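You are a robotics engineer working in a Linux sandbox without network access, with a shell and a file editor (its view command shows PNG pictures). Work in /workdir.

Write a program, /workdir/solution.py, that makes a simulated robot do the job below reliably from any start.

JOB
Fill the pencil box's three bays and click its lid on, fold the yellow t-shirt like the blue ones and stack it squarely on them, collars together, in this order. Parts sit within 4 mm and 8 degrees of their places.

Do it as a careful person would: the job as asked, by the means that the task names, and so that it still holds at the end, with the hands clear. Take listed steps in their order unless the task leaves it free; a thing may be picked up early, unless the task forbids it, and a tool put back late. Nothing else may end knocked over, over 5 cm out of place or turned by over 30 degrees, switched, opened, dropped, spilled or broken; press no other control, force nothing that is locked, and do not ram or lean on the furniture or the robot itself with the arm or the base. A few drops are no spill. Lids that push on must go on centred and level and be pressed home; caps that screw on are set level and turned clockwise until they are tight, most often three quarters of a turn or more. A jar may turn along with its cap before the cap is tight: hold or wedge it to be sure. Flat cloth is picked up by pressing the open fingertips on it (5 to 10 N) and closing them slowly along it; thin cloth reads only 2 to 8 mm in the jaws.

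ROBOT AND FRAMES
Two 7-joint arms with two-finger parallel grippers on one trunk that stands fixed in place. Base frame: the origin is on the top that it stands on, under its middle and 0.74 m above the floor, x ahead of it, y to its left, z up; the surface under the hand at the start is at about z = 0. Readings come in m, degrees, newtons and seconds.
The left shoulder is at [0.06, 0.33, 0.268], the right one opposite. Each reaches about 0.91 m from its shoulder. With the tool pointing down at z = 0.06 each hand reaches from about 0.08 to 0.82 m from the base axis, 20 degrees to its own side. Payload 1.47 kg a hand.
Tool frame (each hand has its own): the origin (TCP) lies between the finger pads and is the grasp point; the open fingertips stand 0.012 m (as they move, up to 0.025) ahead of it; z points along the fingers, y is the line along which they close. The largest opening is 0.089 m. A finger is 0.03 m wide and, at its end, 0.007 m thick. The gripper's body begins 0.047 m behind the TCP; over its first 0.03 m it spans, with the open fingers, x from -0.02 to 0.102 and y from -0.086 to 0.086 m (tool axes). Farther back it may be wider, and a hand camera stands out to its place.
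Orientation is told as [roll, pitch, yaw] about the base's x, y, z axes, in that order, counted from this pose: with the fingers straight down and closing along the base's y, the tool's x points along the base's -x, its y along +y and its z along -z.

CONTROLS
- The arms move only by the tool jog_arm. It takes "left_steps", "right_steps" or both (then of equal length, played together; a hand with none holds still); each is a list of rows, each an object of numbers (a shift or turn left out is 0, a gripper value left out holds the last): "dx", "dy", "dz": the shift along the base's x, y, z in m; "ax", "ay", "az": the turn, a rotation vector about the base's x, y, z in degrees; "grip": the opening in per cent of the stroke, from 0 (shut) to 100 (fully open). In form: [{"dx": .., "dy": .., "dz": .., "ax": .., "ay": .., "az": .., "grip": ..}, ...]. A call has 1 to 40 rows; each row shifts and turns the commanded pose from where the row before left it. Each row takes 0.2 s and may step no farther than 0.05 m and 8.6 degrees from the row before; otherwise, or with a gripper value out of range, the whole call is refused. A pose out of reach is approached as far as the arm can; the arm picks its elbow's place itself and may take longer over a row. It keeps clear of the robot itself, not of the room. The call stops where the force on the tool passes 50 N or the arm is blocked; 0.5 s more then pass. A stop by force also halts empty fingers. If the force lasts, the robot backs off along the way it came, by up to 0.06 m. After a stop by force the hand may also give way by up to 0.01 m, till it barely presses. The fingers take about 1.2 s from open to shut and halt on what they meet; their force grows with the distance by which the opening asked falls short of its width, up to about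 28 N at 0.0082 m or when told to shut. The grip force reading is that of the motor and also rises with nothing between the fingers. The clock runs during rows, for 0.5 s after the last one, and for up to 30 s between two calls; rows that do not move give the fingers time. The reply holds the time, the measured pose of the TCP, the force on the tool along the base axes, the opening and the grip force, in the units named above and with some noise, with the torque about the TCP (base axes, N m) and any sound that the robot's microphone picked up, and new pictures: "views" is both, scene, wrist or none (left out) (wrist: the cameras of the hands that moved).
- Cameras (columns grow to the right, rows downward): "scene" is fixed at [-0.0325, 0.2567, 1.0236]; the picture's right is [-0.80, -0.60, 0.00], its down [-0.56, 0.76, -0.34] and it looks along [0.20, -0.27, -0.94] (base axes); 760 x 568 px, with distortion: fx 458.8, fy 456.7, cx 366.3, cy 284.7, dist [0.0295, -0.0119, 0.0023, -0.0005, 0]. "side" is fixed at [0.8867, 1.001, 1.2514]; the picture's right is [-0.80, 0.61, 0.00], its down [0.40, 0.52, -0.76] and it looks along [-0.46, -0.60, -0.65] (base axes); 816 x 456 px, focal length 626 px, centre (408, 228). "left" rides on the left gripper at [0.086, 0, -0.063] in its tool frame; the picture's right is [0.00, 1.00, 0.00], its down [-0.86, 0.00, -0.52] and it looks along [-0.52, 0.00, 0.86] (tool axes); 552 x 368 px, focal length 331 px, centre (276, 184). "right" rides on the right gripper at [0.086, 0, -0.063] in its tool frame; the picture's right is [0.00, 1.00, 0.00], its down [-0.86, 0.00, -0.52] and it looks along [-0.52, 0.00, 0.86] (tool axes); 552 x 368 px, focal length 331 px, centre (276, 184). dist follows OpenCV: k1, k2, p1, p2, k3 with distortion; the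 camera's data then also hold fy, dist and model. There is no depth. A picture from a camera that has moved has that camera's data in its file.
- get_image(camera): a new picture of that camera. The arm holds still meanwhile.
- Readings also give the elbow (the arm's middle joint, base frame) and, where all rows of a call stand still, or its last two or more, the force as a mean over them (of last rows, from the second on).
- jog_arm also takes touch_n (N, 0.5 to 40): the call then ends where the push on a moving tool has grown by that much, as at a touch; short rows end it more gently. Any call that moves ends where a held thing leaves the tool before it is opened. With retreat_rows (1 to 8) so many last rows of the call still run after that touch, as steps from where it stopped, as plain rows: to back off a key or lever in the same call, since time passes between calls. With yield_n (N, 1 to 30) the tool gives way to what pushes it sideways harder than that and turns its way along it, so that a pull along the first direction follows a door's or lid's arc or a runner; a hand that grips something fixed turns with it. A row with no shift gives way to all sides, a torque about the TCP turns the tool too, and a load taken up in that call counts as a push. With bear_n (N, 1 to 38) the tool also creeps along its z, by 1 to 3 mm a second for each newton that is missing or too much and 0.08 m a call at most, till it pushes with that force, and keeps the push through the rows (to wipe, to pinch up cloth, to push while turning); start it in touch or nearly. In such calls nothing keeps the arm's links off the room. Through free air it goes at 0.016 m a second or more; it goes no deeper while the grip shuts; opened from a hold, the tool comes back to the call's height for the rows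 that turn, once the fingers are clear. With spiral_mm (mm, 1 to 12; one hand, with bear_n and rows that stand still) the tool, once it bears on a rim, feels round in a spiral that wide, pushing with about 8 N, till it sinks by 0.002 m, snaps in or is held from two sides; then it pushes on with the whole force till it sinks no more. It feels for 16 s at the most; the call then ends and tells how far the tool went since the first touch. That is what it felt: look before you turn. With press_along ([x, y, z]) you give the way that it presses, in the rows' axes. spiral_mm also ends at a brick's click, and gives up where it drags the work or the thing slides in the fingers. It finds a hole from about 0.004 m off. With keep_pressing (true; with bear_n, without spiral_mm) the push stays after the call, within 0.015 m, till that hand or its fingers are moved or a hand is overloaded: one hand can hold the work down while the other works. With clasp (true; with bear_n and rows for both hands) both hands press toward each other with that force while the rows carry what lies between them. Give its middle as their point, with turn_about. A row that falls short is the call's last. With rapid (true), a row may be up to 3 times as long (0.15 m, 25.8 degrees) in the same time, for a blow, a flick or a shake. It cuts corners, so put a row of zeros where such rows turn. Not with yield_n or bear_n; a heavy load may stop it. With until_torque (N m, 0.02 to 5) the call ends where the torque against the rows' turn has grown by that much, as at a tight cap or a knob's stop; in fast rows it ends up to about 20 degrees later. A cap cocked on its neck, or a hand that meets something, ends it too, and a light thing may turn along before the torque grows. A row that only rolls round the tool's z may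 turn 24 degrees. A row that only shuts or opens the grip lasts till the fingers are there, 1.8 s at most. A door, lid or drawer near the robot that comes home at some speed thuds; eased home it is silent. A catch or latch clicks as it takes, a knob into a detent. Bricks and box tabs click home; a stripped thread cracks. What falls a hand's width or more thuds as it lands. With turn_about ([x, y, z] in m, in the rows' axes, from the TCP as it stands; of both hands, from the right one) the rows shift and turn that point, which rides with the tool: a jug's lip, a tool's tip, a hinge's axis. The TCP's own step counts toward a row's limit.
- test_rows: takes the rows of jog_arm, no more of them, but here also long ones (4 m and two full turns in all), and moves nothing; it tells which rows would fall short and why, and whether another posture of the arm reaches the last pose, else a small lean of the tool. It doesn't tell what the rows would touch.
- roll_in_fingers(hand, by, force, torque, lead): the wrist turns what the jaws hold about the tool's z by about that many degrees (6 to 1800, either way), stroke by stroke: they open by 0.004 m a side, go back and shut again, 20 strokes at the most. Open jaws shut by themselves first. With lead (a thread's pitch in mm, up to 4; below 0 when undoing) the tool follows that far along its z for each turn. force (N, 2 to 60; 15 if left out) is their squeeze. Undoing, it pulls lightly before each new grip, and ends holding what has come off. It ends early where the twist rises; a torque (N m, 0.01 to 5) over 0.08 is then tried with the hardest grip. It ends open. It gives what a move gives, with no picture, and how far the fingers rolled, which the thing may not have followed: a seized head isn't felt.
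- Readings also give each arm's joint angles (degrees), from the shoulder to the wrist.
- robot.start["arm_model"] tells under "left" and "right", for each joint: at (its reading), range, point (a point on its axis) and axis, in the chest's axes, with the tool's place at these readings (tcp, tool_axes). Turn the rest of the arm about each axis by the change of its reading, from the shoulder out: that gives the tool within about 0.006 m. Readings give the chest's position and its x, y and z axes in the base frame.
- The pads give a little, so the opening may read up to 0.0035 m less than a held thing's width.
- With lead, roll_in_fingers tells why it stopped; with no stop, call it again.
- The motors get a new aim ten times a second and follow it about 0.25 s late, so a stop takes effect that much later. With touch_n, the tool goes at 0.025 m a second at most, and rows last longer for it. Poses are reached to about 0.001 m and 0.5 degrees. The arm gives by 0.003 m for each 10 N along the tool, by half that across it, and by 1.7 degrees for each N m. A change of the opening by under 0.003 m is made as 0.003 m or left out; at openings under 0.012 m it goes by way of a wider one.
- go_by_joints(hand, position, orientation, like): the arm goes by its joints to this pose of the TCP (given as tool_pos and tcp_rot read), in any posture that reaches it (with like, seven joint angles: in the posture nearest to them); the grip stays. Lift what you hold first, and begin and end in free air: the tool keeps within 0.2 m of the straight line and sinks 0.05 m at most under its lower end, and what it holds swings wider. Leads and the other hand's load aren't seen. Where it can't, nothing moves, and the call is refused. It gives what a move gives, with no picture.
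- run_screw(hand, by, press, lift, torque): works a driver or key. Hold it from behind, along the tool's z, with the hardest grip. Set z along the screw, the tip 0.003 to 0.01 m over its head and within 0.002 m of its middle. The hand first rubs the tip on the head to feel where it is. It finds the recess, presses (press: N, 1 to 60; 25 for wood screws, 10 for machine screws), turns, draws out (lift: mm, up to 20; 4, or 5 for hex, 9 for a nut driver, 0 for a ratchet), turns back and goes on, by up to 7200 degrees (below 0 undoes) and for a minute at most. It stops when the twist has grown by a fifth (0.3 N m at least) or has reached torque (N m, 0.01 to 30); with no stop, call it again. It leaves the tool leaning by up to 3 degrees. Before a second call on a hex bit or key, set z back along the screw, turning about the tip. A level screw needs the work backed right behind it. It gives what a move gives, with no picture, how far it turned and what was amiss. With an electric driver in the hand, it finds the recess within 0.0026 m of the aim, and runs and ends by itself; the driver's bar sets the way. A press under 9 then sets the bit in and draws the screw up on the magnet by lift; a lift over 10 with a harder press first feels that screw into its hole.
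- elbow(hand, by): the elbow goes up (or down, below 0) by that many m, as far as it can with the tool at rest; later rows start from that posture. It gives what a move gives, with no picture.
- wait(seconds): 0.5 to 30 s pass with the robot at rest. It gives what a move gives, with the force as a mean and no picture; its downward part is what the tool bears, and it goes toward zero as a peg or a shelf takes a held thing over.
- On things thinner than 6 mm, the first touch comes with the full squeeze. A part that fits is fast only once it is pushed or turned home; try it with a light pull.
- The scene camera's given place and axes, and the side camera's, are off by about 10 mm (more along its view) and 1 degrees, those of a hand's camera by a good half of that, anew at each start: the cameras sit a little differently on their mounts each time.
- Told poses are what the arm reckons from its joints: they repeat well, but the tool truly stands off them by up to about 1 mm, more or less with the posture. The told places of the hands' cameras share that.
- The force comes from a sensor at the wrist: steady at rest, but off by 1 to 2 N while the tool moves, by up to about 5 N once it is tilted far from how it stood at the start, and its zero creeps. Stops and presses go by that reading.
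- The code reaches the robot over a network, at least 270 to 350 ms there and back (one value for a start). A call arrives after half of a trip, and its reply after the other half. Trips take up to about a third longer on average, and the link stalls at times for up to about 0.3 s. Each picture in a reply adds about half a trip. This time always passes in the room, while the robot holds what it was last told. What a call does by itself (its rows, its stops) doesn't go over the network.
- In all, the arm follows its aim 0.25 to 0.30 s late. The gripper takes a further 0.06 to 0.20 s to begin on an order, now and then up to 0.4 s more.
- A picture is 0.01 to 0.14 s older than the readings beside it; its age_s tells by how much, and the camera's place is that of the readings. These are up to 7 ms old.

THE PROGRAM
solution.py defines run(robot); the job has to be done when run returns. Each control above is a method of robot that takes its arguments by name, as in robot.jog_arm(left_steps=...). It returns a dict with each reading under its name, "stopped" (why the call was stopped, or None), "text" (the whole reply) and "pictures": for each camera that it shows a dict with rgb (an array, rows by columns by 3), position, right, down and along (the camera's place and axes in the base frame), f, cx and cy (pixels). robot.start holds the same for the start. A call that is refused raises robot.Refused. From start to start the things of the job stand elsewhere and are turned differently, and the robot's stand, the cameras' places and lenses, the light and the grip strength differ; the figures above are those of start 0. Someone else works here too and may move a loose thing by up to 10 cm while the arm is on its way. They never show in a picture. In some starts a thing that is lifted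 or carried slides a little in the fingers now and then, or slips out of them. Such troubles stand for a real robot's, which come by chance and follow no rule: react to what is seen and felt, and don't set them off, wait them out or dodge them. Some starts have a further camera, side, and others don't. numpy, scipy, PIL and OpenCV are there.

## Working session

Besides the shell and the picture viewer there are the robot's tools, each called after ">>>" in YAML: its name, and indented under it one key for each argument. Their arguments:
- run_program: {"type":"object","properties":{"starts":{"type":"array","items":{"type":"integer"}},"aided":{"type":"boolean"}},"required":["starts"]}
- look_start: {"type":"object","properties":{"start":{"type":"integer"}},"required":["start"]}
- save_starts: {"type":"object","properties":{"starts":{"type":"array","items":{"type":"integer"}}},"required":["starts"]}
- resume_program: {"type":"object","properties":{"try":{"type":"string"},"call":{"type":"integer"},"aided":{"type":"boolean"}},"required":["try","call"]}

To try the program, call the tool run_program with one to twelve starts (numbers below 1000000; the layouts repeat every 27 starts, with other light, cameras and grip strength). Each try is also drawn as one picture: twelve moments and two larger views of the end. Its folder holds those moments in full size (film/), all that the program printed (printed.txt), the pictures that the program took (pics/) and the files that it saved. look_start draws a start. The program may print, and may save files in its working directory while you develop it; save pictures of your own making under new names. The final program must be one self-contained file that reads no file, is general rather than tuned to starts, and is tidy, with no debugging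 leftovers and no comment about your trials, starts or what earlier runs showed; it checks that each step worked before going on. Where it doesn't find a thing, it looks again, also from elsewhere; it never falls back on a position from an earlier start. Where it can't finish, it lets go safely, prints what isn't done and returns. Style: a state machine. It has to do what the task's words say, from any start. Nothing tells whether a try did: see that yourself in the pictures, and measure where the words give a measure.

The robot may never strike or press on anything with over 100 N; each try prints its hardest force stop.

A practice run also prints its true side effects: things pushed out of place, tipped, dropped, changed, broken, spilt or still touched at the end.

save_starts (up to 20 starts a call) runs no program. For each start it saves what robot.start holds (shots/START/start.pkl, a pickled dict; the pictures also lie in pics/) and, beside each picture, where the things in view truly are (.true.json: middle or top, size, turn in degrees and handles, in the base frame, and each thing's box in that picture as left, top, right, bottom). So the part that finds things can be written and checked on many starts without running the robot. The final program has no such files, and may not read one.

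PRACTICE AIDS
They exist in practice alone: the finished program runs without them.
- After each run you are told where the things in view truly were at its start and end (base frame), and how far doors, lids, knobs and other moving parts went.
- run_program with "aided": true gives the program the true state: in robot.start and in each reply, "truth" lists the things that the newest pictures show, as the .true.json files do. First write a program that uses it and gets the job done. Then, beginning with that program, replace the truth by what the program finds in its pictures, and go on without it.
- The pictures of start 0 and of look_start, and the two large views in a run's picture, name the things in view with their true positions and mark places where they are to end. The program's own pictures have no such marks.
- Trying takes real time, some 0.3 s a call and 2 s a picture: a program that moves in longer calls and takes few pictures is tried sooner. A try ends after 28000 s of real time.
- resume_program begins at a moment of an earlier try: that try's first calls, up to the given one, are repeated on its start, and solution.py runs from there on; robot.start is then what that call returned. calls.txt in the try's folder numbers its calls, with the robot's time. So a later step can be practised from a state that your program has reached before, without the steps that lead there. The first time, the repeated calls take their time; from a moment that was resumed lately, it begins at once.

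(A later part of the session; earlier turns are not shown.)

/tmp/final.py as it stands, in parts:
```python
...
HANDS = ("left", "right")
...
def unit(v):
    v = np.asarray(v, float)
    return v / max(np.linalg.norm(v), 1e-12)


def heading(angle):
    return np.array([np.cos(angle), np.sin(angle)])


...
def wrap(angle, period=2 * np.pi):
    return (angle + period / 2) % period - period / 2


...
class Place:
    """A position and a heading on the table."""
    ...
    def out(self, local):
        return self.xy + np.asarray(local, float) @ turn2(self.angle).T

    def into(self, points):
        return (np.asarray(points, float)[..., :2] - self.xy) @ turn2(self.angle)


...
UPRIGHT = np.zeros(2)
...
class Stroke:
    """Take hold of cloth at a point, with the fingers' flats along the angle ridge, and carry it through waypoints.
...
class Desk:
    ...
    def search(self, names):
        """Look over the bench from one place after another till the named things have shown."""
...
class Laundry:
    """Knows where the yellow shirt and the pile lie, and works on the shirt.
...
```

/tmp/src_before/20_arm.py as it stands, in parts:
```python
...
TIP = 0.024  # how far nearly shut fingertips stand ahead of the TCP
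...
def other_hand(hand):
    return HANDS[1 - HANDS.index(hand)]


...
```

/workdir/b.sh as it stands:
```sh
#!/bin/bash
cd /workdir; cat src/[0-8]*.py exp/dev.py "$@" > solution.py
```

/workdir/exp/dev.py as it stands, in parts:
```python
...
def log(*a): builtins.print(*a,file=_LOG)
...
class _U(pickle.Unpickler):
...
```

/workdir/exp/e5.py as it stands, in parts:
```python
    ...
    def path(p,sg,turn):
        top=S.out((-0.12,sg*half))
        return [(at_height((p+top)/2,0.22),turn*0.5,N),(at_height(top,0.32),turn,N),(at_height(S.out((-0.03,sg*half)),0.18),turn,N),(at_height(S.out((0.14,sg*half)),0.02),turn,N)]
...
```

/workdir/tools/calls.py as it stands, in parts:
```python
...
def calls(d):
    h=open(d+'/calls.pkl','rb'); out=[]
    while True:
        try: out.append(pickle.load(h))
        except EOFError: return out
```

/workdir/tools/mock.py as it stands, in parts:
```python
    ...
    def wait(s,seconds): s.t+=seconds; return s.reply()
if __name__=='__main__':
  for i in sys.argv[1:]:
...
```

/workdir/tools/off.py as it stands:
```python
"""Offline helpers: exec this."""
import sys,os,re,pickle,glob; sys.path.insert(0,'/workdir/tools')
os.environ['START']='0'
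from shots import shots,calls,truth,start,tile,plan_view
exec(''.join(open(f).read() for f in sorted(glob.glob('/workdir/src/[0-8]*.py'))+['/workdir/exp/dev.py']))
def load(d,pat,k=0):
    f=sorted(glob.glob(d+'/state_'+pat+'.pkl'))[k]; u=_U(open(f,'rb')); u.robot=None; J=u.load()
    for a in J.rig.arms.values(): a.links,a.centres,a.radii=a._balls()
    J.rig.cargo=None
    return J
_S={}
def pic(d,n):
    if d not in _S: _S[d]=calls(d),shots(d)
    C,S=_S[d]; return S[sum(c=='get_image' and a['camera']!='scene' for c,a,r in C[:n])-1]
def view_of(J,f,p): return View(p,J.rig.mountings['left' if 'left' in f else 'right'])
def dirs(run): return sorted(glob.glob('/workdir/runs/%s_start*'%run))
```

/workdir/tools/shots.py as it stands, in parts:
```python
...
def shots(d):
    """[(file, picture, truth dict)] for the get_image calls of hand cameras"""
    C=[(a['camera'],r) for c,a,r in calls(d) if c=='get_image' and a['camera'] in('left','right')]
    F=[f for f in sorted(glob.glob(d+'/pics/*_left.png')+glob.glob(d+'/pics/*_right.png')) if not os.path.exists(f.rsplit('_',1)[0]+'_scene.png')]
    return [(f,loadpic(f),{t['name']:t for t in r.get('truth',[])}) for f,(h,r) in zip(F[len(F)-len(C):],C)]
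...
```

```bash
cd /workdir; cat > tools/hl.py <<'E'
exec(open('/workdir/tools/off.py').read())
from scipy.spatial.transform import Rotation as R
import re
for d in [d for r in sys.argv[1:] for d in dirs(r)]:
    txt=open(d+'/log.txt').read()
    m=re.search(r'STATE line_up 1 call (\d+)',txt)
    if not m: continue
    C=[]; f=open(d+'/calls.pkl','rb')
    while True:
        try: C.append(pickle.load(f))
        except Exception: break
    t=float(re.search(r'STATE line_up 1 call \d+ real \d+ t ([\d.]+)',txt)[1])
    k=[i for i,c in enumerate(C) if c[2].get('time_s')==t][-1]
    P=lambda i,h:np.array(C[i][2][h+'_tool_pos'])
    A=lambda i,h:R.from_euler('xyz',C[i][2][h+'_tcp_rot'],degrees=True).as_matrix()@np.diag([-1,1,-1])
    s=d[-4:]
    for h in HANDS:
        fw=unit((P(k-2,h)-P(k-3,h))[:2]); out=np.array([-fw[1],fw[0]]); out*=np.sign(out@(P(k-3,h)-P(k-3,other_hand(h)))[:2])
        s+=' | '+h[0]
        for i in (k-3,k-2,k):
            z=A(i,h)[:,2]; s+=' (%3.0f,%3.0f)'%(np.degrees(np.arctan2(z[:2]@fw,-z[2])),np.degrees(np.arctan2(z[:2]@out,-z[2])))
        tip=lambda i:P(i,h)+A(i,h)[:,2]*TIP
        e=tip(k)-tip(k-2); s+=' tip %.3f %.3f %.3f cam %+.0f'%(e[:2]@fw,e[:2]@out,e[2],np.sign(A(k-3,h)[:2,0]@out))
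    print(s)
E
python3 tools/hl.py 037 032; sed -n 1,330p src/20_arm.py
```

```text
2025 | l ( -0,-12) (-35,-13) (-35,-13) tip 0.054 0.003 0.073 cam -1 | r (  1,-36) ( 22,-27) ( 40,-34) tip 0.019 0.015 0.072 cam +1
2027 | l ( -7,-24) (-42,-27) (-43,-28) tip 0.054 0.010 0.071 cam +1 | r (  0,-24) ( 20,-27) ( 39,-36) tip 0.021 0.015 0.073 cam -1
2028 | l ( -0,-12) (-28,-13) (-17,-12) tip 0.045 0.006 0.077 cam +1 | r (  1,-24) ( 21,-27) ( 39,-35) tip 0.021 0.014 0.070 cam +1
2032 | l (  0,-12) (-35,-13) (-35,-13) tip 0.052 0.003 0.074 cam -1 | r (  1,-36) ( 22,-27) ( 39,-34) tip 0.019 0.016 0.072 cam +1
2038 | l ( -0,-36) (-32,-39) (-35,-39) tip 0.049 0.017 0.069 cam +1 | r (  0,-12) (-12,-15) ( -0,-12) tip 0.037 0.006 0.078 cam -1
2042 | l (  0,-36) (-32,-39) (-36,-40) tip 0.050 0.016 0.069 cam +1 | r (  0,-12) (-12,-15) (  0,-12) tip 0.038 0.005 0.079 cam -1
2043 | l ( -0,-12) (-35,-14) (-35,-14) tip 0.053 0.004 0.072 cam -1 | r (  1,-36) ( 21,-27) ( 38,-35) tip 0.021 0.014 0.072 cam +1
2046 | l (  0,-12) (-35,-13) (-35,-14) tip 0.053 0.003 0.073 cam -1 | r (  1,-36) ( 22,-26) ( 40,-34) tip 0.020 0.015 0.073 cam +1
2047 | l (  0,-12) (-32,-13) (-18,-12) tip 0.045 0.004 0.075 cam +1 | r (  1,-24) ( 22,-26) ( 40,-34) tip 0.019 0.015 0.072 cam +1
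2048 | l (  0,-12) (-28,-12) (-17,-12) tip 0.045 0.006 0.076 cam +1 | r (  1,-24) ( 21,-27) ( 39,-35) tip 0.020 0.016 0.069 cam +1
2051 | l ( -6,-23) (-43,-28) (-42,-28) tip 0.054 0.011 0.068 cam +1 | r (  0,-12) (-18,-12) ( -0,-12) tip 0.037 0.005 0.079 cam +1
1080 | l ( -0,-12) (-35,-13) (-18,-12) tip 0.044 0.002 0.077 cam -1 | r (  1,-36) ( 21,-28) ( 38,-36) tip 0.020 0.016 0.071 cam +1
1083 | l ( -0,-12) (-35,-13) (-35,-13) tip 0.053 0.003 0.072 cam -1 | r (  1,-36) ( 21,-27) ( 39,-35) tip 0.019 0.017 0.070 cam +1
1086 | l ( -0,-13) (-28,-13) (-18,-12) tip 0.046 0.003 0.077 cam +1 | r (  1,-24) ( 22,-27) ( 39,-34) tip 0.022 0.015 0.072 cam +1
1087 | l (  0,-12) (-32,-13) (-18,-12) tip 0.043 0.005 0.079 cam +1 | r (  0,-24) ( 22,-26) ( 40,-34) tip 0.021 0.014 0.069 cam +1
1092 | l (  1,-36) (-32,-39) (-36,-40) tip 0.050 0.017 0.070 cam +1 | r (  1,-12) (-18,-12) ( -0,-12) tip 0.037 0.007 0.079 cam -1
1093 | l ( -0,-36) (-32,-39) (-35,-39) tip 0.051 0.016 0.070 cam +1 | r (  0,-12) (-18,-12) (  0,-12) tip 0.037 0.008 0.079 cam -1
1097 | l (  1,-36) (-32,-39) (-35,-39) tip 0.050 0.017 0.069 cam +1 | r (  1,-12) (-11,-15) ( -0,-12) tip 0.038 0.006 0.079 cam -1
1098 | l ( -0,-12) (-31,-12) (-17,-12) tip 0.045 0.003 0.077 cam +1 | r (  1,-24) ( 22,-27) ( 39,-35) tip 0.018 0.015 0.070 cam +1
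1102 | l ( -0,-12) (-35,-13) (-35,-14) tip 0.054 0.003 0.075 cam -1 | r (  1,-36) ( 20,-27) ( 39,-35) tip 0.020 0.015 0.072 cam +1
1103 | l (  0,-13) (-35,-13) (-35,-13) tip 0.053 0.004 0.074 cam +1 | r (  0,-24) ( 21,-27) ( 40,-35) tip 0.020 0.014 0.074 cam +1
1106 | l (  0,-12) (-35,-13) (-35,-13) tip 0.053 0.005 0.073 cam -1 | r (  0,-24) ( -0,-24) (  8,-17) tip 0.033 0.007 0.076 cam +1


# ---------------------------------------------------------------- arms

# The robot's own mast, as capsules (from, to, radius).
MAST = [((0, 0, 0.0), (0, 0, 0.02), 0.056), ((-0.085, 0, 0.09), (0.05, 0, 0.085), 0.036),
        ((0, 0, 0.085), (-0.156, 0, 0.70), 0.02), ((-0.156, 0, 0.70), (-0.156, 0, 0.85), 0.022),
        ((-0.125, 0, 0.79), (-0.125, 0, 0.81), 0.06)]
# The gripper, as balls in its tool frame (x, y, z, radius); the first two are the fingertips.
GRIPPER = [(0, 0.02, 0.0, 0.02), (0, -0.02, 0.0, 0.02), (0, 0.04, -0.045, 0.028), (0, -0.04, -0.045, 0.028),
           (0, 0.055, -0.07, 0.028), (0, -0.055, -0.07, 0.028), (0, 0, -0.09, 0.05), (0, 0, -0.14, 0.05),
           (0.088, 0, -0.07, 0.024), (0.06, 0, -0.1, 0.018), (-0.05, 0, -0.11, 0.032)]
WIDE_OPEN = 0.0888
TIP = 0.024  # how far nearly shut fingertips stand ahead of the TCP
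TUCKED = np.radians([-32, 0, 100, 0, 125])  # the five middle joints of an arm that is drawn in


class Arm:
    """Kinematics of one arm; every method takes a batch of postures (radians)."""

    def __init__(self, model, chest):
        self.rest = np.radians(model["at"])
        self.low, self.high = np.radians(model["range"]).T
        self.points = np.array(model["point"]) + chest
        self.axes = np.array([unit(a) for a in model["axis"]])
        self.skews = np.cross(np.eye(3)[None], self.axes[:, None])
        self.tcp = np.array(model["tcp"]) + chest
        self.tool = Rotation.from_matrix(np.array(model["tool_axes"]).T).as_matrix()
        self.shoulder = self.points[0]
        self.links, self.centres, self.radii = self._balls()

    def _balls(self):
        shoulder, _, upper, elbow, wrist, _, flange = self.points
        a = self.axes
        knuckle = wrist + a[4] * ((elbow - wrist) @ a[4])
        head = flange + a[6] * ((wrist - flange) @ a[6])
        balls = [(0, shoulder - UP * z, 0.058) for z in (0.07, 0.14, 0.21)] + [(0, shoulder - UP * 0.25, 0.07)]
        balls += [(1, shoulder + a[1] * s, 0.056) for s in (-0.03, 0.03, 0.065, -0.065)]
        balls += [(1, shoulder + (upper - shoulder) * f, r) for f, r in ((0.25, 0.085), (0.5, 0.06), (0.75, 0.058))]
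        plate = a[3] * np.sign(shoulder[1])  # the side of the elbow that carries the forearm
        balls += [(2, elbow + plate * s, 0.052) for s in (-0.04, 0.018, 0.076)]
        balls += [(3, (elbow + knuckle) / 2 + plate * 0.068, 0.045)]
        balls += [(3, knuckle + (wrist - knuckle) * f, r)
                  for f, r in ((0.12, 0.075), (0.3, 0.055), (0.48, 0.048), (0.66, 0.048), (0.83, 0.05))]
        balls += [(4, wrist + a[5] * s, 0.048) for s in (-0.04, 0.04)]
        balls += [(5, head, 0.05), (5, (head + flange) / 2, 0.048)]
        balls += [(6, self.tcp + self.tool @ b[:3], b[3]) for b in GRIPPER[::-1]]
        return tuple(np.array(column) for column in zip(*balls))

    def frames(self, q):
        change = (q - self.rest)[..., None, None]
        turns = np.eye(3) + np.sin(change) * self.skews + (1 - np.cos(change)) * (self.skews @ self.skews)
        shifts = self.points - np.einsum("njab,jb->nja", turns, self.points)
        for j in range(1, 7):
            shifts[:, j] = shifts[:, j - 1] + np.einsum("nab,nb->na", turns[:, j - 1], shifts[:, j])
            turns[:, j] = turns[:, j - 1] @ turns[:, j]
        return turns, shifts

    def pose(self, q):
        turns, shifts = self.frames(q)
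        return turns[:, 6] @ self.tcp + shifts[:, 6], turns[:, 6] @ self.tool

    def balls(self, q):
        turns, shifts = self.frames(q)
        return np.einsum("nmab,mb->nma", turns[:, self.links], self.centres) + shifts[:, self.links]

    def solve(self, q, pose, rounds):
        """Least-motion steps toward a pose, as the robot takes them. Gives the postures and how far they miss."""
        for remaining in range(rounds, -1, -1):
            turns, shifts = self.frames(q)
            tcp = turns[:, 6] @ self.tcp + shifts[:, 6]
            error = np.hstack([pose[0] - tcp, twist(turns[:, 6] @ self.tool, pose[1]) * 0.3])
            miss = np.linalg.norm(error, axis=1)
            if not remaining or miss.max() < 2e-4:
                break
            spin = np.einsum("njab,jb->nja", turns, self.axes)
            lever = tcp[:, None] - np.einsum("njab,jb->nja", turns, self.points) - shifts
            jac = np.concatenate([np.cross(spin, lever), spin * 0.3], 2)
            gram = jac.transpose(0, 2, 1) @ jac + 5e-5 * np.eye(6)
            step = (jac @ np.linalg.solve(gram, error[..., None]))[..., 0]
            step /= np.maximum(1, np.abs(step).max(1, keepdims=True) / 0.5)
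            q = np.clip(q + step, self.low, self.high)
        return q, miss

    def spare(self, q):
        """Room to the nearest joint limit, or to a fully stretched elbow."""
        return np.minimum(np.minimum(q - self.low, self.high - q).min(-1), q[:, 3] - np.radians(30))

    def slouch(self, q):
        """How far the elbow hangs under the height at which the robot likes to keep it: higher with a raised wrist."""
        turns, shifts = self.frames(q)
        elbow, wrist = ((turns[:, j - 1] @ self.points[j] + shifts[:, j - 1] - self.shoulder)[:, 2] for j in (3, 4))
        return np.maximum(np.interp(wrist, [0.24, 0.3], [0.22, 0.262]) - elbow, 0)

    def nearer_twin(self, q, near):
        """These postures, or the same ones with the shoulder turned the other way round if they begin nearer."""
        twin = q * [1, -1, 1, 1, 1, 1, 1] - np.pi * np.sign(q[0]) * [1, 0, 1, 0, 0, 0, 0]
        roomy = self.spare(twin).min() >= min(self.spare(q).min(), 0.2)
        return twin if roomy and np.linalg.norm(twin[0] - near) < np.linalg.norm(q[0] - near) else q

    def postures(self, pose, near, wild=0):
        """Postures that reach a batch of poses, and which pose each one reaches; wild adds so many random guesses."""
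        position, axes = pose
        sense = self.axes[0, 2]
        wrist = position - axes[:, :, 2] * 0.25 - self.shoulder
        aim = sense * np.arctan2(wrist[:, 1], wrist[:, 0])
        side = np.arctan2(axes[:, 1, 0] + axes[:, 0, 1], axes[:, 0, 0] - axes[:, 1, 1])
        stretch = np.linalg.norm(wrist, axis=1)
        guesses = np.tile(near, (12, len(position), 1))
        for guess, swing in zip(guesses, np.radians([0, 20, -20, 50, -50, 90, -90, 130, -130, 165, -165])):
            guess[:] = [0, 0, swing, 0, 0, 1.2, 0]
            guess[:, 0], guess[:, 6] = wrap(aim - swing), wrap(aim - sense * side)
            guess[:, 1], guess[:, 3] = (3 * stretch - 1.4) * np.cos(swing), 3.1 - 2.6 * stretch
        guesses = np.concatenate([guesses, np.random.default_rng(0).uniform(self.low, self.high, (wild, len(position), 7))])
        which = np.tile(np.arange(len(position)), len(guesses))
        q = np.clip(guesses.reshape(-1, 7), self.low + 0.1, self.high - 0.1)
        q, miss = self.solve(q, (position[which], axes[which]), 25 if wild else 12)
        return q[miss < 0.001], which[miss < 0.001]


class Plan:
    """Poses for one hand, the postures to begin them in, and the postures that the arm passes through."""

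    def __init__(self, hand, poses, postures, cost):
        self.hand, self.poses, self.postures, self.cost = hand, poses, postures, cost


class Rig:
    """Moves the two arms along ways that keep them off the room, the mast and each other."""
    GAP = 0.012
    LIMIT_GAP = 0.06
    CEILING = 0.92

    def __init__(self, robot):
        self.robot = robot
        self.now = dict(robot.start)
        chest = np.array(robot.start["chest position"])
        self.arms = {h: Arm(robot.start["arm_model"][h], chest) for h in HANDS}
        self.walls = []  # (inward normal, offset)
        self.heaps = {}  # capsules round things on the table that the arms pass over on their way
        self.cargo = None
        self.unreached = {hand: [] for hand in HANDS}  # postures that an arm did not come to; later plans shun them
        self.mountings = {}
        self.heard = ""
        self.random = np.random.default_rng(0)

    # readings

    def call(self, control, **arguments):
        try:
            reply = getattr(self.robot, control)(**arguments)
        except self.robot.Refused as refusal:
            raise Refusal("%s was refused: %s" % (control, refusal)) from None
        if "out of reach" in reply.get("text", ""):
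            reply["stopped"] = reply["stopped"] or "a pose was out of reach"
        self.now.update(reply)
        self.heard += str(reply.get("heard") or "")
        return reply

    def joints(self, hand):
        return np.radians(self.now[hand + "_joint angles"])

    def pose(self, hand):
        turn = Rotation.from_euler("xyz", self.now[hand + "_tcp_rot"], degrees=True).as_matrix()
        return np.array(self.now[hand + "_tool_pos"]), turn @ np.diag([-1.0, 1.0, -1.0])

    def width(self, hand):
        return self.now[hand + "_gripper_width"]

    def force(self, hand):
        return np.array(self.now[hand + "_wrist_force"])

    def picture(self, camera):
        return View(self.call("get_image", camera=camera)["pictures"][camera], self.mountings.get(camera, np.zeros(6)))

    # planning

    @contextmanager
    def narrow_fingers(self, cargo):
        """Plan for nearly shut fingers, which may go close to a post, with a thing that stands out by cargo along the tool's x."""
        self.cargo = cargo
        try:
            yield
        finally:
            self.cargo = None

    def posts(self):
        """The mast and the arms' columns, as capsules."""
        return MAST + [(arm.shoulder * [1, 1, 0], arm.shoulder, 0.06) for arm in self.arms.values()]

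    def clearance(self, hand, q, other):
        """The smallest gap round each posture, with the other arm in the posture `other` (None: ignore it)."""
        arm = self.arms[hand]
        moving = arm.links > 0
        balls, radii = arm.balls(q)[:, moving], arm.radii[moving]
        neighbour = self.arms[other_hand(hand)].shoulder
        posts = MAST + [(neighbour * [1, 1, 0], neighbour, 0.06), (neighbour, neighbour + UP * 0.04, 0.1)]
        gap = np.min([segment_distance(balls, a, b) - radius for a, b, radius in posts], 0)
        outer, heights = arm.links[moving] > 3, balls[..., 2]
        own = segment_distance(balls[:, outer], arm.shoulder * [1, 1, 0], arm.shoulder) - 0.07
        gap[:, outer] = np.minimum(gap[:, outer], own)
        gap[:, -2:] += 0.0 if self.cargo is None else 0.02
        gap[:, :-2] = np.min([gap, heights + 0.015, self.CEILING - heights], 0)[:, :-2]
        for normal, offset in self.walls:
            gap = np.minimum(gap, balls[..., :2] @ normal - offset)
        gap = (gap - radii).min(1)
        if self.cargo is not None:
            to_shoulder = np.linalg.norm(balls[:, :4, None] - balls[:, None, outer], axis=-1) - radii[0] - radii[outer]
            gap = np.min([gap, to_shoulder.min((1, 2)) + self.GAP / 2, self.gap_at_fingertips(*arm.pose(q))], 0)
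        return gap if other is None else np.minimum(gap, self.gap_between_arms(hand, q, other))

    def gap_at_fingertips(self, tcp, axes):
        """The gap from the posts to the fingertips' corners, and to the ends of their cargo once that is off the table."""
        tips, ridge = tcp + axes[..., 2] * TIP, axes[..., 0]
        corners = tips + np.multiply.outer([0.014, -0.014], ridge)
        ends = tips + np.multiply.outer([self.cargo, -self.cargo], ridge * (tips[:, 2:] > 0.03))
        return np.min([segment_distance(points, a, b) - radius + allowance for a, b, radius in self.posts()
                       for points, allowance in ((corners, -0.002), (ends, self.GAP))], (0, 1))

    def gap_between_arms(self, hand, q, other):
        arm, neighbour = self.arms[hand], self.arms[other_hand(hand)]
        ours, theirs = arm.balls(q), neighbour.balls(other[None])[0]
        apart = (ours ** 2).sum(-1)[..., None] + (theirs ** 2).sum(-1) - 2 * ours @ theirs.T
        return (np.sqrt(np.maximum(apart, 0)) - neighbour.radii - arm.radii[:, None]).min((1, 2))

    def risk(self, hand, q, other, strictness=1.0):
        """A cost for postures near obstacles or joint limits; infinite where they are too near."""
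        gap, spare = self.clearance(hand, q, other), self.arms[hand].spare(q)
        cost = 2000 * np.maximum(0.04 - gap, 0) ** 2 + 10 * np.maximum(0.25 - spare, 0) ** 2
        return np.where(np.minimum(gap / self.GAP, spare / self.LIMIT_GAP) < strictness, np.inf, cost)

    def misgiving(self, hand, q):
        return sum(4 * (np.abs(q - posture).max(1) < 0.5) for posture in self.unreached[hand])

    def rehearse(self, hand, q, start, end, others, strictness=1.0):
        """Follow a batch of straight moves. Gives the last postures and the highest risk on the way."""
        arm = self.arms[hand]
        count = steps_between(start, end, 0.04, 0.3)
        q, worst = q.copy(), np.zeros(len(q))
        for k, pose in enumerate(between(start, end, count), 1):
            live = np.isfinite(worst)
            if not live.any():
                break
            after, miss = arm.solve(q[live], (pose[0][live], pose[1][live]), 3)
            other = None if others[0] is None else others[0] + (others[1] - others[0]) * k / count
            risk = self.risk(hand, after, other, strictness)
            risk[np.maximum(miss / 0.0015, np.abs(after - q[live]).max(1) / 0.7) * strictness > 1] = np.inf
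            worst[live], q[live] = np.maximum(worst[live], risk), after
        return q, worst

    def plan(self, hand, first, stages=(), others=None, width=10, wild=0):
        """Beam search through choices of poses.

        first is (positions, axes, costs, tags); each stage maps a pose and its tag to further choices of that form.
        others holds the other arm's posture for each pose. Gives None if no chain of choices can be followed."""
        others = others or [None] * (len(stages) + 1)
        q, which = self.arms[hand].postures(first[:2], self.joints(hand), wild)
        if not len(q):
            return None
        cost = (first[2][which] + self.risk(hand, q, others[0]) + 0.15 * np.abs(q[:, 4])
                + 0.04 * np.linalg.norm(q - self.joints(hand), axis=1) + 25 * self.arms[hand].slouch(q)
                + self.misgiving(hand, q))
        beam = [(cost[k], [(first[0][which[k]], first[1][which[k]])], [q[k]], first[3][which[k]])
                for k in varied_best(cost, q, 3 * width)]
        for index, stage in enumerate(stages):
            if not beam:
                break
            choices = [stage(poses[-1], tag) for _, poses, _, tag in beam]
            parent = np.repeat(np.arange(len(beam)), [len(c[0]) for c in choices])
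            positions, axes, cost, tags = (np.concatenate(column) for column in zip(*choices))
            start = tuple(np.array([entry[1][-1][k] for entry in beam])[parent] for k in (0, 1))
            q, risk = self.rehearse(hand, np.array([entry[2][-1] for entry in beam])[parent], start,
                                    (positions, axes), others[index:index + 2])
            cost = cost + risk + np.array([entry[0] for entry in beam])[parent]
            beam = [(cost[k], beam[parent[k]][1] + [(positions[k], axes[k])], beam[parent[k]][2] + [q[k]], tags[k])
                    for k in varied_best(cost, q, width if len(cost) > len(beam) else len(beam))]
        if not beam:
            return None
        cost, poses, postures, _ = beam[0]
        return Plan(hand, poses, list(self.arms[hand].nearer_twin(np.array(postures), self.joints(hand))), cost)

    def headroom(self, hand, q, floor):
        """How far the moving parts stay over the floor height and off the heaps on the table."""
        arm = self.arms[hand]
        balls, radii = arm.balls(q)[:, arm.links > 1], arm.radii[arm.links > 1]
        gap = balls[..., 2] - floor
        for a, b, radius in self.heaps.values():
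            gap = np.minimum(gap, segment_distance(balls, a, b) - radius)
        return (gap - radii).min(1)

    def gaps(self, hand, q, floor):
        other = self.joints(other_hand(hand))
        return np.array([self.clearance(hand, q, other).min(), self.headroom(hand, q, floor).min()])

    def open_way(self, hand, a, b, floor, gap):
        return (self.gaps(hand, np.linspace(a, b, int(np.abs(b - a).max() / 0.04) + 2), floor) > gap).all()

    def joint_route(self, hand, goal, floor):
        """Postures to pass through on the way to the goal: straight if possible, else by two random trees."""
        arm, start = self.arms[hand], self.joints(hand)
        if self.gaps(hand, goal[None], floor)[0] < self.GAP / 2:
            raise Refusal("the other arm is in the way of the %s one" % hand)
        gap = np.minimum([0.03, 0.01], self.gaps(hand, np.array([start, goal]), floor)) - 0.004
        if self.open_way(hand, start, goal, floor, gap):
            return [goal]
        trees = [([start], [-1]), ([goal], [-1])]
        slouch = 1.2 * arm.slouch(np.array([start, goal])).max()
        for attempt in range(4000):
            gap[0] = min(gap[0], 0.03 - attempt / 200000)
            aim = start + (goal - start) * self.random.random(7) + self.random.normal(0, 0.3 + attempt / 2000, 7)
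            if attempt % 6 < 2:
                aim[1:6] = self.random.normal(TUCKED, 0.06)
            elif attempt % 6 < 4:
                aim = self.random.normal(self.random.choice(trees[attempt % 2][0][-20:]), 0.2)
            aim = np.clip(aim, arm.low + 0.1, arm.high - 0.1)
            for side in (attempt % 2, 1 - attempt % 2):
                nodes, parents = trees[side]
                nearest = int(np.argmin(np.linalg.norm((np.array(nodes) - aim)[:, :6], axis=1)))
                if side == attempt % 2:
                    aim = nodes[nearest] + (aim - nodes[nearest]) / max(1, np.linalg.norm(aim - nodes[nearest]) / 0.8)
                if arm.slouch(aim[None])[0] > slouch or not self.open_way(hand, nodes[nearest], aim, floor, gap):
                    break
                nodes.append(aim)
                parents.append(nearest)
            else:
                return self.shorten(hand, branch(*trees[0])[::-1] + branch(*trees[1])[1:], floor, gap)
        raise Refusal("no free way for the %s arm" % hand)

    def shorten(self, hand, route, floor, gap):
        kept = [0]
```

```bash
cd /workdir; cat > tools/sl.py <<'E'
exec(open('/workdir/tools/off.py').read())
import re
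for d in [d for r in sys.argv[1:] for d in dirs(r)]:
    F=sorted(glob.glob(d+'/state_*_line_up.pkl'))
    if not F: continue
    with open(F[0],'rb') as f: u=_U(f); u.robot=None; job=u.load()
    txt=open(d+'/log.txt').read()
    m=re.search(r'PACKET \(([-\d.]+), ([-\d.]+), ([-\d.]+)\) \[([\d.]+) +([\d.]+)',txt)
    if not m: continue
    x,y,a,l,w=map(float,m.groups()); line=float(re.findall(r'HALF .*\] ([\d.]+)',txt)[-1]); fr=job.laundry.frame
    o=fr.into(np.array([x,y])); c=line-0.035-o[0]; L=job.laundry
    lane,dist=(L.gate,0.24) if L.gate else (L.pile,0.3)
    print(d[-4:],'line %.3f centre %.3f collar %.3f spine %.3f len %.3f w %.3f side %.3f ang %.1f'%(line,c,c-l/2,c+l/2,l,w,o[1],np.degrees(wrap(np.radians(a)-fr.angle))),'lane',fr.into(lane.out((dist,0))),'%.0f'%np.degrees(wrap(lane.angle-fr.angle)))
E
./b.sh; python3 tools/sl.py 037; cat tools/mock2.py; python3 -c "import numba" ; which gcc; nproc
```

```text
2025 line 0.187 centre 0.146 collar 0.034 spine 0.258 len 0.224 w 0.176 side -0.002 ang -2.6 lane [ 0.006 -0.038] 85
2027 line 0.188 centre 0.140 collar 0.027 spine 0.254 len 0.227 w 0.187 side -0.009 ang 3.5 lane [ 0.109 -0.038] 75
2028 line 0.180 centre 0.132 collar 0.019 spine 0.246 len 0.227 w 0.174 side -0.008 ang -6.4 lane [ 0.098 -0.066] 63
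2032 line 0.187 centre 0.151 collar 0.040 spine 0.263 len 0.223 w 0.177 side 0.000 ang -5.2 lane [ 0.119 -0.038] 76
2038 line 0.188 centre 0.146 collar 0.034 spine 0.258 len 0.224 w 0.184 side -0.008 ang 3.8 lane [-0.252 -0.063] -20
2042 line 0.189 centre 0.145 collar 0.031 spine 0.259 len 0.228 w 0.188 side 0.001 ang 1.6 lane [-0.249 -0.057] -22
2043 line 0.189 centre 0.152 collar 0.037 spine 0.266 len 0.229 w 0.169 side 0.000 ang -4.4 lane [ 0.138 -0.063] 74
2046 line 0.188 centre 0.141 collar 0.031 spine 0.251 len 0.220 w 0.180 side 0.011 ang -7.3 lane [ 0.087 -0.057] 90
2047 line 0.190 centre 0.150 collar 0.040 spine 0.260 len 0.220 w 0.198 side 0.014 ang -0.7 lane [ 0.162 -0.055] 74
2048 line 0.184 centre 0.139 collar 0.028 spine 0.251 len 0.223 w 0.185 side 0.005 ang -4.1 lane [ 0.053 -0.045] 85
2051 line 0.190 centre 0.154 collar 0.044 spine 0.265 len 0.221 w 0.186 side -0.004 ang -0.9 lane [-0.249 -0.075] -18
"""Dry run of the cloth chain with drawn shapes."""
import sys,os,time
os.environ['OMP_NUM_THREADS']='1'; os.environ['OPENBLAS_NUM_THREADS']='1'
import numpy as np
sys.path.insert(0,'/workdir/tools')
from mock import Mock
from cam import truth
import cv2
for i in sys.argv[1:]:
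    os.environ['START']=i; print('=====',i); t0=time.time()
    G={'__name__':'sol'}; exec(open('/workdir/solution.py').read(),G); Place=G['Place']; L=G['Laundry']; J=G['Job']; T=truth(int(i)%27)
    class V:
        def __init__(s,poly): s.poly=poly
        def mask(s,c): return None
        def blobs(s,*a): return []
        def project(s,p): return p[:,:2]*0+[276,100]
        def sample(s,im,grid):
            o=grid[0,0,:2]; d=grid[0,1,0]-o[0]; m=np.zeros(grid.shape[:2],np.uint8); cv2.fillPoly(m,[((s.poly-o)/d).astype(np.int32)],1); return m
    def see(self,outline,distance,z=0.004):
        G['look'](self.rig,G['at_height'](outline,z),distance); v=job.visits
        if v['fetch']==1: poly=G['ring'](np.array(T['yellow t-shirt']['centre'][:2]),0.1)[:,:2]
        elif not v['smooth']: poly=Place(self.middle,self.bench.angle+np.radians(0 if self.gate else -50)).out(np.array([(-.16,-.03),(-.09,-.1),(.02,-.11),(.09,0),(.125,.055),(.06,.11),(-.06,.06)])+[.012,.004])
        elif v['inspect'] in (2,3):
            sd=5-2*v['inspect']; X=float(os.environ.get('X',0))
            poly=self.frame.out(np.array([(-.11,-.09),(.11,-.09),(.11,.09),(X+.015,.09),(X,.107),(X-.015,.09),(-.11,.09)])*(1,sd))
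        elif v['inspect']==1: poly=Place(self.frame.out((0.01,0.015)),self.frame.angle-0.15).out([(-.11,-.09),(.11,-.09),(.11,.09),(-.11,.09)])
        elif v['line_up']: poly=self.frame.out([(-.11,-.09),(.11,-.09),(.11,.09),(-.11,.09)])
        else:
            P=G['SHIRT'].copy()
            if v['smooth']==1: P[:,0]=np.minimum(P[:,0],0.3)+0.07
            if v['fold_sides']>1: P[:,1]=np.minimum(P[:,1],0.09)
            if v['fold_sides']>2: P[:,1]=np.maximum(P[:,1],-0.09)
            poly=self.frame.out(P)
        sh=G['Shape'](V(poly),poly.mean(0),z); self.middle=sh.middle; return sh
    L.see=see
    def lap(self,near):
        G['look'](self.rig,G['ring'](near,0.17,0.048),0.36)
        t=T.get('folded t-shirt'); self.set_pile(Place(t['centre'],np.radians(t['yaw']+90)) if t else Place(job.desk.bench.out((0.97,0.19)),job.desk.bench.angle+np.pi/2)); return True
    L.look_at_pile=lap
    def search(self,names):
        b=[t for n,t in T.items() if 'board' in n and 'shirt' not in n]
        rng=np.random.default_rng(int(i))
        self.board=Place(np.array(b[0]['centre'][:2] if b else self.board.xy)+rng.normal(0,0.004,2),self.board.angle)
    G['Desk'].search=search; J.calibrate=lambda s:'find_pile'; J.refit_bench=lambda s,v:None
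    job=J(Mock(int(i)%27,G)); job.run(); print('cpu',time.time()-t0)
2Traceback (most recent call last):
  File "<string>", line 1, in <module>
    import numba
ModuleNotFoundError: No module named 'numba'
which: no gcc in (/usr/local/sbin:/usr/local/bin:/usr/sbin:/usr/bin:/sbin:/bin)
```

```bash
cd /workdir; cat > tools/strip.py <<'E'
import numpy as np, cv2, sys
def arch(s,e,rise,last):
    half=(s-e)/2
    return [(s+(e-s)*f,0.012+(last-0.012)*f+half*rise*h) for f,h in((0.2,0.65),(0.5,1),(0.8,0.6),(1,0))]
X=0.393
old=[(X+0.015,0.17)]+arch(X+0.085,2*0.188-X+0.085,0.65,0.024)[1:]
def sim(ways,mus,Lb=0.022):
    n=27; ds=X/(n-1); B=len(ways); s=np.arange(n)*ds
    m=np.where((s>0.25)&(s<0.375),1.4,1.0)*ds; m[0]/=2
    P=np.zeros((B,n,2)); P[...,0]=s; V=0*P; dt=1e-4; K=300/ds; EI=9.81*Lb**3; mus=np.array(mus)[:,None]
    T=np.arange(0,4.6,dt); H=[]
    for w in ways:
        w=np.array([(X,0),(X,0.012)]+w); t=np.r_[0,np.cumsum(np.ceil(np.linalg.norm(np.diff(w,axis=0),axis=1)/0.048)*0.2)]
        h=np.c_[np.interp(T-0.2,t,w[:,0]),np.interp(T-0.2,t,w[:,1])]
        from scipy.ndimage import uniform_filter1d
        H.append(uniform_filter1d(h,2000,axis=0,mode='nearest'))
    H=np.array(H); shots=[]
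    for k in range(len(T)):
        d=P[:,1:]-P[:,:-1]; l=np.sqrt((d*d).sum(-1,keepdims=True)); u=d/l
        f=(K*(l-ds)+20*((V[:,1:]-V[:,:-1])*u).sum(-1,keepdims=True))*u
        F=0*P; F[:,:-1]+=f; F[:,1:]-=f
        c=EI*(d[:,1:]-d[:,:-1])/ds**3; F[:,1:-1]+=2*c; F[:,2:]-=c; F[:,:-2]-=c
        V+=dt*(F/m[:,None]-3*V); V[...,1]-=9.81*dt
        pen=np.maximum(-(P[...,1]/dt+V[...,1]),0); V[...,1]+=pen
        V[...,0]-=np.clip(V[...,0],-mus*pen,mus*pen)
        V[:,-1]=(H[:,k]-P[:,-1])/dt; P+=V*dt
        if k%2500==0: shots.append(P.copy())
    return np.array(shots+[P])
def show(S,names,cols):
    ims=[]
    for b in range(S.shape[1]):
        im=np.full((330,560,3),255,np.uint8)
        for k,P in enumerate(S[:,b]):
            cv2.polylines(im,[np.int32(P*[1000,-1000]+[20,320])],False,(255-k*12,0,k*12),1,cv2.LINE_AA)
        P=S[-1,b]; t='%s hem %.3f spine %.3f hand %.3f len %.3f'%(names[b],P[0,0],P[:,0].max(),P[-1,0],P[:,0].max()-P[-1,0]+0.038); print(t)
        cv2.putText(im,t,(3,14),0,0.5,(0,0,0),1); ims.append(im)
    cv2.imwrite('/workdir/view/a.png',np.vstack([np.hstack(ims[i:i+cols]) for i in range(0,len(ims),cols)]))
if __name__=='__main__':
    print(np.round(old,3))
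    def new(drag,top,back=0.015,rise=0.65): return [(X+back,top)]+arch(X+drag,2*0.188-X+drag,rise,0.024)[1:]
    W={'old':old,'d15':new(0.15,0.235),'d18':new(0.18,0.265),'d18r':new(0.18,0.265,rise=0.8)}
    mus=(0.4,0.6,0.9)
    show(sim([w for w in W.values() for m in mus],[m for w in W for m in mus]),['%s mu%.1f'%(k,m) for k in W for m in mus],3)
E
rm -f view/a.png; time python3 tools/strip.py
```

```text
[[0.408 0.17 ]
 [0.273 0.151]
 [0.15  0.102]
 [0.068 0.024]]
old mu0.4 hem 0.092 spine 0.273 hand 0.068 len 0.243
old mu0.6 hem 0.094 spine 0.275 hand 0.068 len 0.245
old mu0.9 hem 0.093 spine 0.274 hand 0.068 len 0.244
d15 mu0.4 hem 0.128 spine 0.324 hand 0.133 len 0.229
d15 mu0.6 hem 0.129 spine 0.325 hand 0.133 len 0.230
d15 mu0.9 hem 0.131 spine 0.327 hand 0.133 len 0.232
d18 mu0.4 hem 0.159 spine 0.355 hand 0.163 len 0.230
d18 mu0.6 hem 0.160 spine 0.356 hand 0.163 len 0.231
d18 mu0.9 hem 0.161 spine 0.357 hand 0.163 len 0.232
d18r mu0.4 hem 0.188 spine 0.369 hand 0.163 len 0.244
d18r mu0.6 hem 0.160 spine 0.356 hand 0.163 len 0.231
d18r mu0.9 hem 0.161 spine 0.357 hand 0.163 len 0.232
real	0m3.244s
user	0m3.324s
sys	0m0.061s
```

View /workdir/view/a.png

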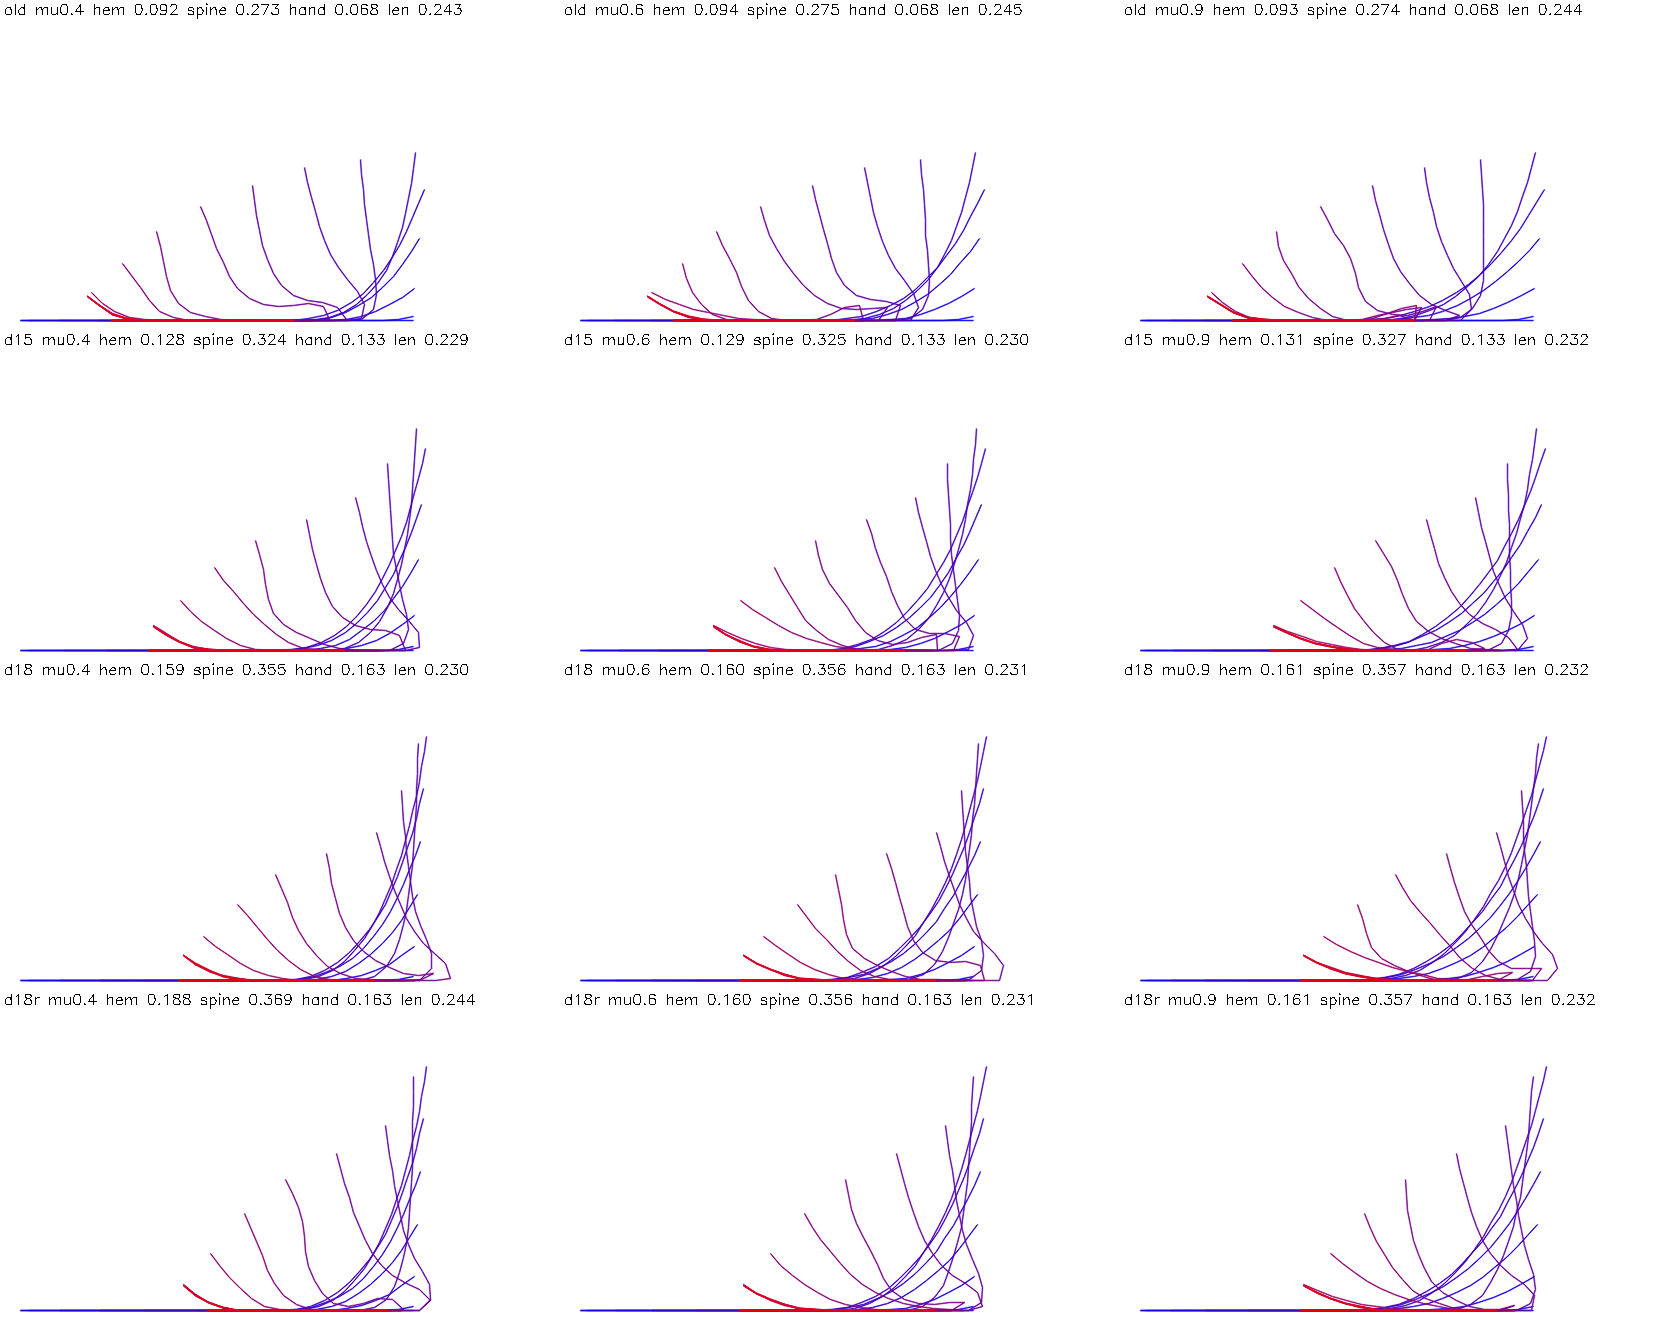

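```bash
cd /workdir; cat > /tmp/s2.py <<'E'
import sys; sys.path.insert(0,'/workdir/tools')
src=open('/workdir/tools/strip.py').read().split("if __name__")[0]
for mode in (0,1):
    s=src
    if mode: s=s.replace("c=EI*(d[:,1:]-d[:,:-1])/ds**3; F[:,1:-1]+=2*c; F[:,2:]-=c; F[:,:-2]-=c",
 "th=np.arctan2(u[:,:-1,0]*u[:,1:,1]-u[:,:-1,1]*u[:,1:,0],(u[:,1:]*u[:,:-1]).sum(-1))[...,None]*EI/ds**2; N=u[...,::-1]*[-1,1]; a=-th*N[:,:-1]; b=-th*N[:,1:]; F[:,:-2]+=a; F[:,2:]+=b; F[:,1:-1]-=a+b")
    exec(s)
    def new(D,top,back): return [(X+back,top),(X-0.035+D,0.165)]+[(x+D,z) for x,z in old[1:]]
    W={'old':old}
    for D,top,back in ((0.06,0.22,0.025),(0.09,0.22,0.055),(0.09,0.25,0.03),(0.12,0.23,0.08),(0.12,0.26,0.05)): W['D%.2f top%.2f b%.3f'%(D,top,back)]=new(D,top,back)
    mus=(0.4,0.6,0.9); S=sim([w for w in W.values() for m in mus],[m for w in W for m in mus])
    for i,k in enumerate(W):
        print('%-22s'%k,*['| max %.3f hem %.3f len %.3f'%(S[:,b,0,0].max(),S[-1,b,0,0],S[-1,b,:,0].max()-S[-1,b,-1,0]+0.038) for b in range(3*i,3*i+3)])
E
python3 /tmp/s2.py
cat > exp/v39.py <<'E'
NEARER=[float(os.environ.get('D',0.09))]
def half_fold(frame, point, line):
    (x, y), D = point, NEARER[0]; drag = 0.085 + D
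    log('HALF',point,'%.3f'%line)
    way = arch(frame, (x + drag, y), (2 * line - x + drag, y), 0.65, 0.6, 0.024, 0.035)
    way[:1] = [(frame.out((x + D - 0.035, y)), z, 0.0, UPRIGHT) for z in (0.225, 0.165)]
    return Stroke(frame.out(point), frame.angle + np.pi / 2, way, lean=heading(frame.angle - np.pi / 2) * 0.35 * np.sign(y))
_fh=Laundry.fold_half
def fh(self):
    _fh(self); self.frame=Place(self.frame.out((-NEARER[0],0)),self.frame.angle)
Laundry.fold_half=fh
_ps=plan_strokes
def plan_strokes(rig,strokes):
    plans=_ps(rig,strokes)
    if len(strokes)==2 and strokes[0].lean.any():
        fw=unit(strokes[0].waypoints[-1][0]-strokes[0].point); sd=np.array([-fw[1],fw[0]])
        for p in plans: log('LEANS',p.hand[0],*['(%.0f,%.0f)'%tuple(np.degrees(np.arctan2([a[:2,2]@fw,a[:2,2]@sd],-a[2,2]))) for _,a in p.poses[2:-1]])
    return plans
E
./b.sh exp/v39.py; for D in 0.09 0.12; do (D=$D python3 tools/mock2.py 0 22 12 > /tmp/m$D.txt 2>&1 &) ; done; sleep 100; grep -A7 "STATE fold_half\|=====" /tmp/m0.09.txt /tmp/m0.12.txt | grep "LEANS\|=====\|SETBACK\|PLANS"; grep -h "Done\|Not done" /tmp/m0.*
```

```text
old                    | max 0.115 hem 0.092 len 0.243 | max 0.104 hem 0.094 len 0.245 | max 0.094 hem 0.093 len 0.244
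D0.06 top0.22 b0.025   | max 0.169 hem 0.123 len 0.229 | max 0.158 hem 0.155 len 0.246 | max 0.148 hem 0.145 len 0.237
D0.09 top0.22 b0.055   | max 0.201 hem 0.153 len 0.229 | max 0.189 hem 0.184 len 0.245 | max 0.178 hem 0.176 len 0.237
D0.09 top0.25 b0.030   | max 0.203 hem 0.153 len 0.229 | max 0.192 hem 0.184 len 0.245 | max 0.181 hem 0.155 len 0.231
D0.12 top0.23 b0.080   | max 0.236 hem 0.183 len 0.230 | max 0.224 hem 0.184 len 0.230 | max 0.213 hem 0.185 len 0.231
D0.12 top0.26 b0.050   | max 0.237 hem 0.184 len 0.230 | max 0.225 hem 0.184 len 0.231 | max 0.214 hem 0.213 len 0.245
old                    | max 0.115 hem 0.115 len 0.248 | max 0.104 hem 0.104 len 0.240 | max 0.094 hem 0.094 len 0.239
D0.06 top0.22 b0.025   | max 0.169 hem 0.169 len 0.245 | max 0.158 hem 0.158 len 0.239 | max 0.148 hem 0.148 len 0.236
D0.09 top0.22 b0.055   | max 0.201 hem 0.201 len 0.246 | max 0.189 hem 0.189 len 0.239 | max 0.178 hem 0.178 len 0.237
D0.09 top0.25 b0.030   | max 0.203 hem 0.203 len 0.248 | max 0.192 hem 0.192 len 0.240 | max 0.181 hem 0.181 len 0.238
D0.12 top0.23 b0.080   | max 0.236 hem 0.236 len 0.249 | max 0.224 hem 0.224 len 0.241 | max 0.213 hem 0.213 len 0.239
D0.12 top0.26 b0.050   | max 0.237 hem 0.237 len 0.250 | max 0.225 hem 0.225 len 0.242 | max 0.214 hem 0.214 len 0.239
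```

```bash
cd /workdir; sleep 20; pgrep -af mock2; grep "LEANS\|=====\|SETBACK\|Done\|Not done\|Error\|cpu" /tmp/m0.09.txt /tmp/m0.12.txt | cut -c1-200; tail -3 /tmp/m0.09.txt
```

```text
/tmp/m0.09.txt:===== 0
/tmp/m0.09.txt:LEANS l (-10,35) (-10,35) (2,33) (-30,37) (-35,39) (-35,39) (-35,39)
/tmp/m0.09.txt:LEANS r (0,-12) (-12,-14) (-6,-13) (-17,-12) (-23,-13) (0,-12) (0,-12)
/tmp/m0.09.txt:Done.
/tmp/m0.09.txt:cpu 30.69241762161255
/tmp/m0.09.txt:===== 22
/tmp/m0.09.txt:LEANS l (-6,23) (-6,23) (-6,23) (-24,25) (-35,26) (-42,28) (-42,28)
/tmp/m0.09.txt:LEANS r (-0,-24) (-0,-24) (-0,-24) (-18,-25) (-24,-25) (-11,-15) (-0,-24)
/tmp/m0.09.txt:Done.
/tmp/m0.09.txt:cpu 30.733074188232422
/tmp/m0.09.txt:===== 12
/tmp/m0.09.txt:LEANS r (0,24) (0,24) (0,24) (-18,25) (-29,26) (-36,27) (-28,21)
/tmp/m0.09.txt:LEANS l (-0,-36) (-10,-32) (-0,-36) (-20,-37) (-32,-39) (-32,-39) (-36,-38)
/tmp/m0.09.txt:Done.
/tmp/m0.09.txt:cpu 41.23467302322388
/tmp/m0.12.txt:===== 0
/tmp/m0.12.txt:LEANS l (-0,12) (-25,24) (-17,12) (-17,12) (-28,13) (-35,14) (-35,14)
/tmp/m0.12.txt:LEANS r (0,-24) (0,-24) (0,-24) (-18,-25) (-11,-24) (-11,-24) (0,-24)
/tmp/m0.12.txt:Done.
/tmp/m0.12.txt:cpu 30.107896327972412
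/tmp/m0.12.txt:===== 22
/tmp/m0.12.txt:LEANS l (-0,24) (-31,42) (-18,25) (-19,29) (-24,27) (-36,27) (-26,23)
/tmp/m0.12.txt:LEANS r (0,-24) (0,-24) (0,-24) (-18,-25) (-27,-22) (-11,-15) (0,-24)
/tmp/m0.12.txt:Done.
/tmp/m0.12.txt:cpu 31.500399112701416
/tmp/m0.12.txt:===== 12
/tmp/m0.12.txt:LEANS r (0,24) (0,24) (0,24) (-18,25) (-29,26) (-36,27) (-28,21)
/tmp/m0.12.txt:LEANS l (-0,-36) (-20,-37) (-10,-36) (-20,-37) (-32,-39) (-32,-39) (-35,-40)
/tmp/m0.12.txt:Done.
/tmp/m0.12.txt:cpu 40.54992151260376
ONPILE 0.004 (0.000, -0.003, -0.4) [0.222 0.181]
Done.
cpu 41.23467302322388
```

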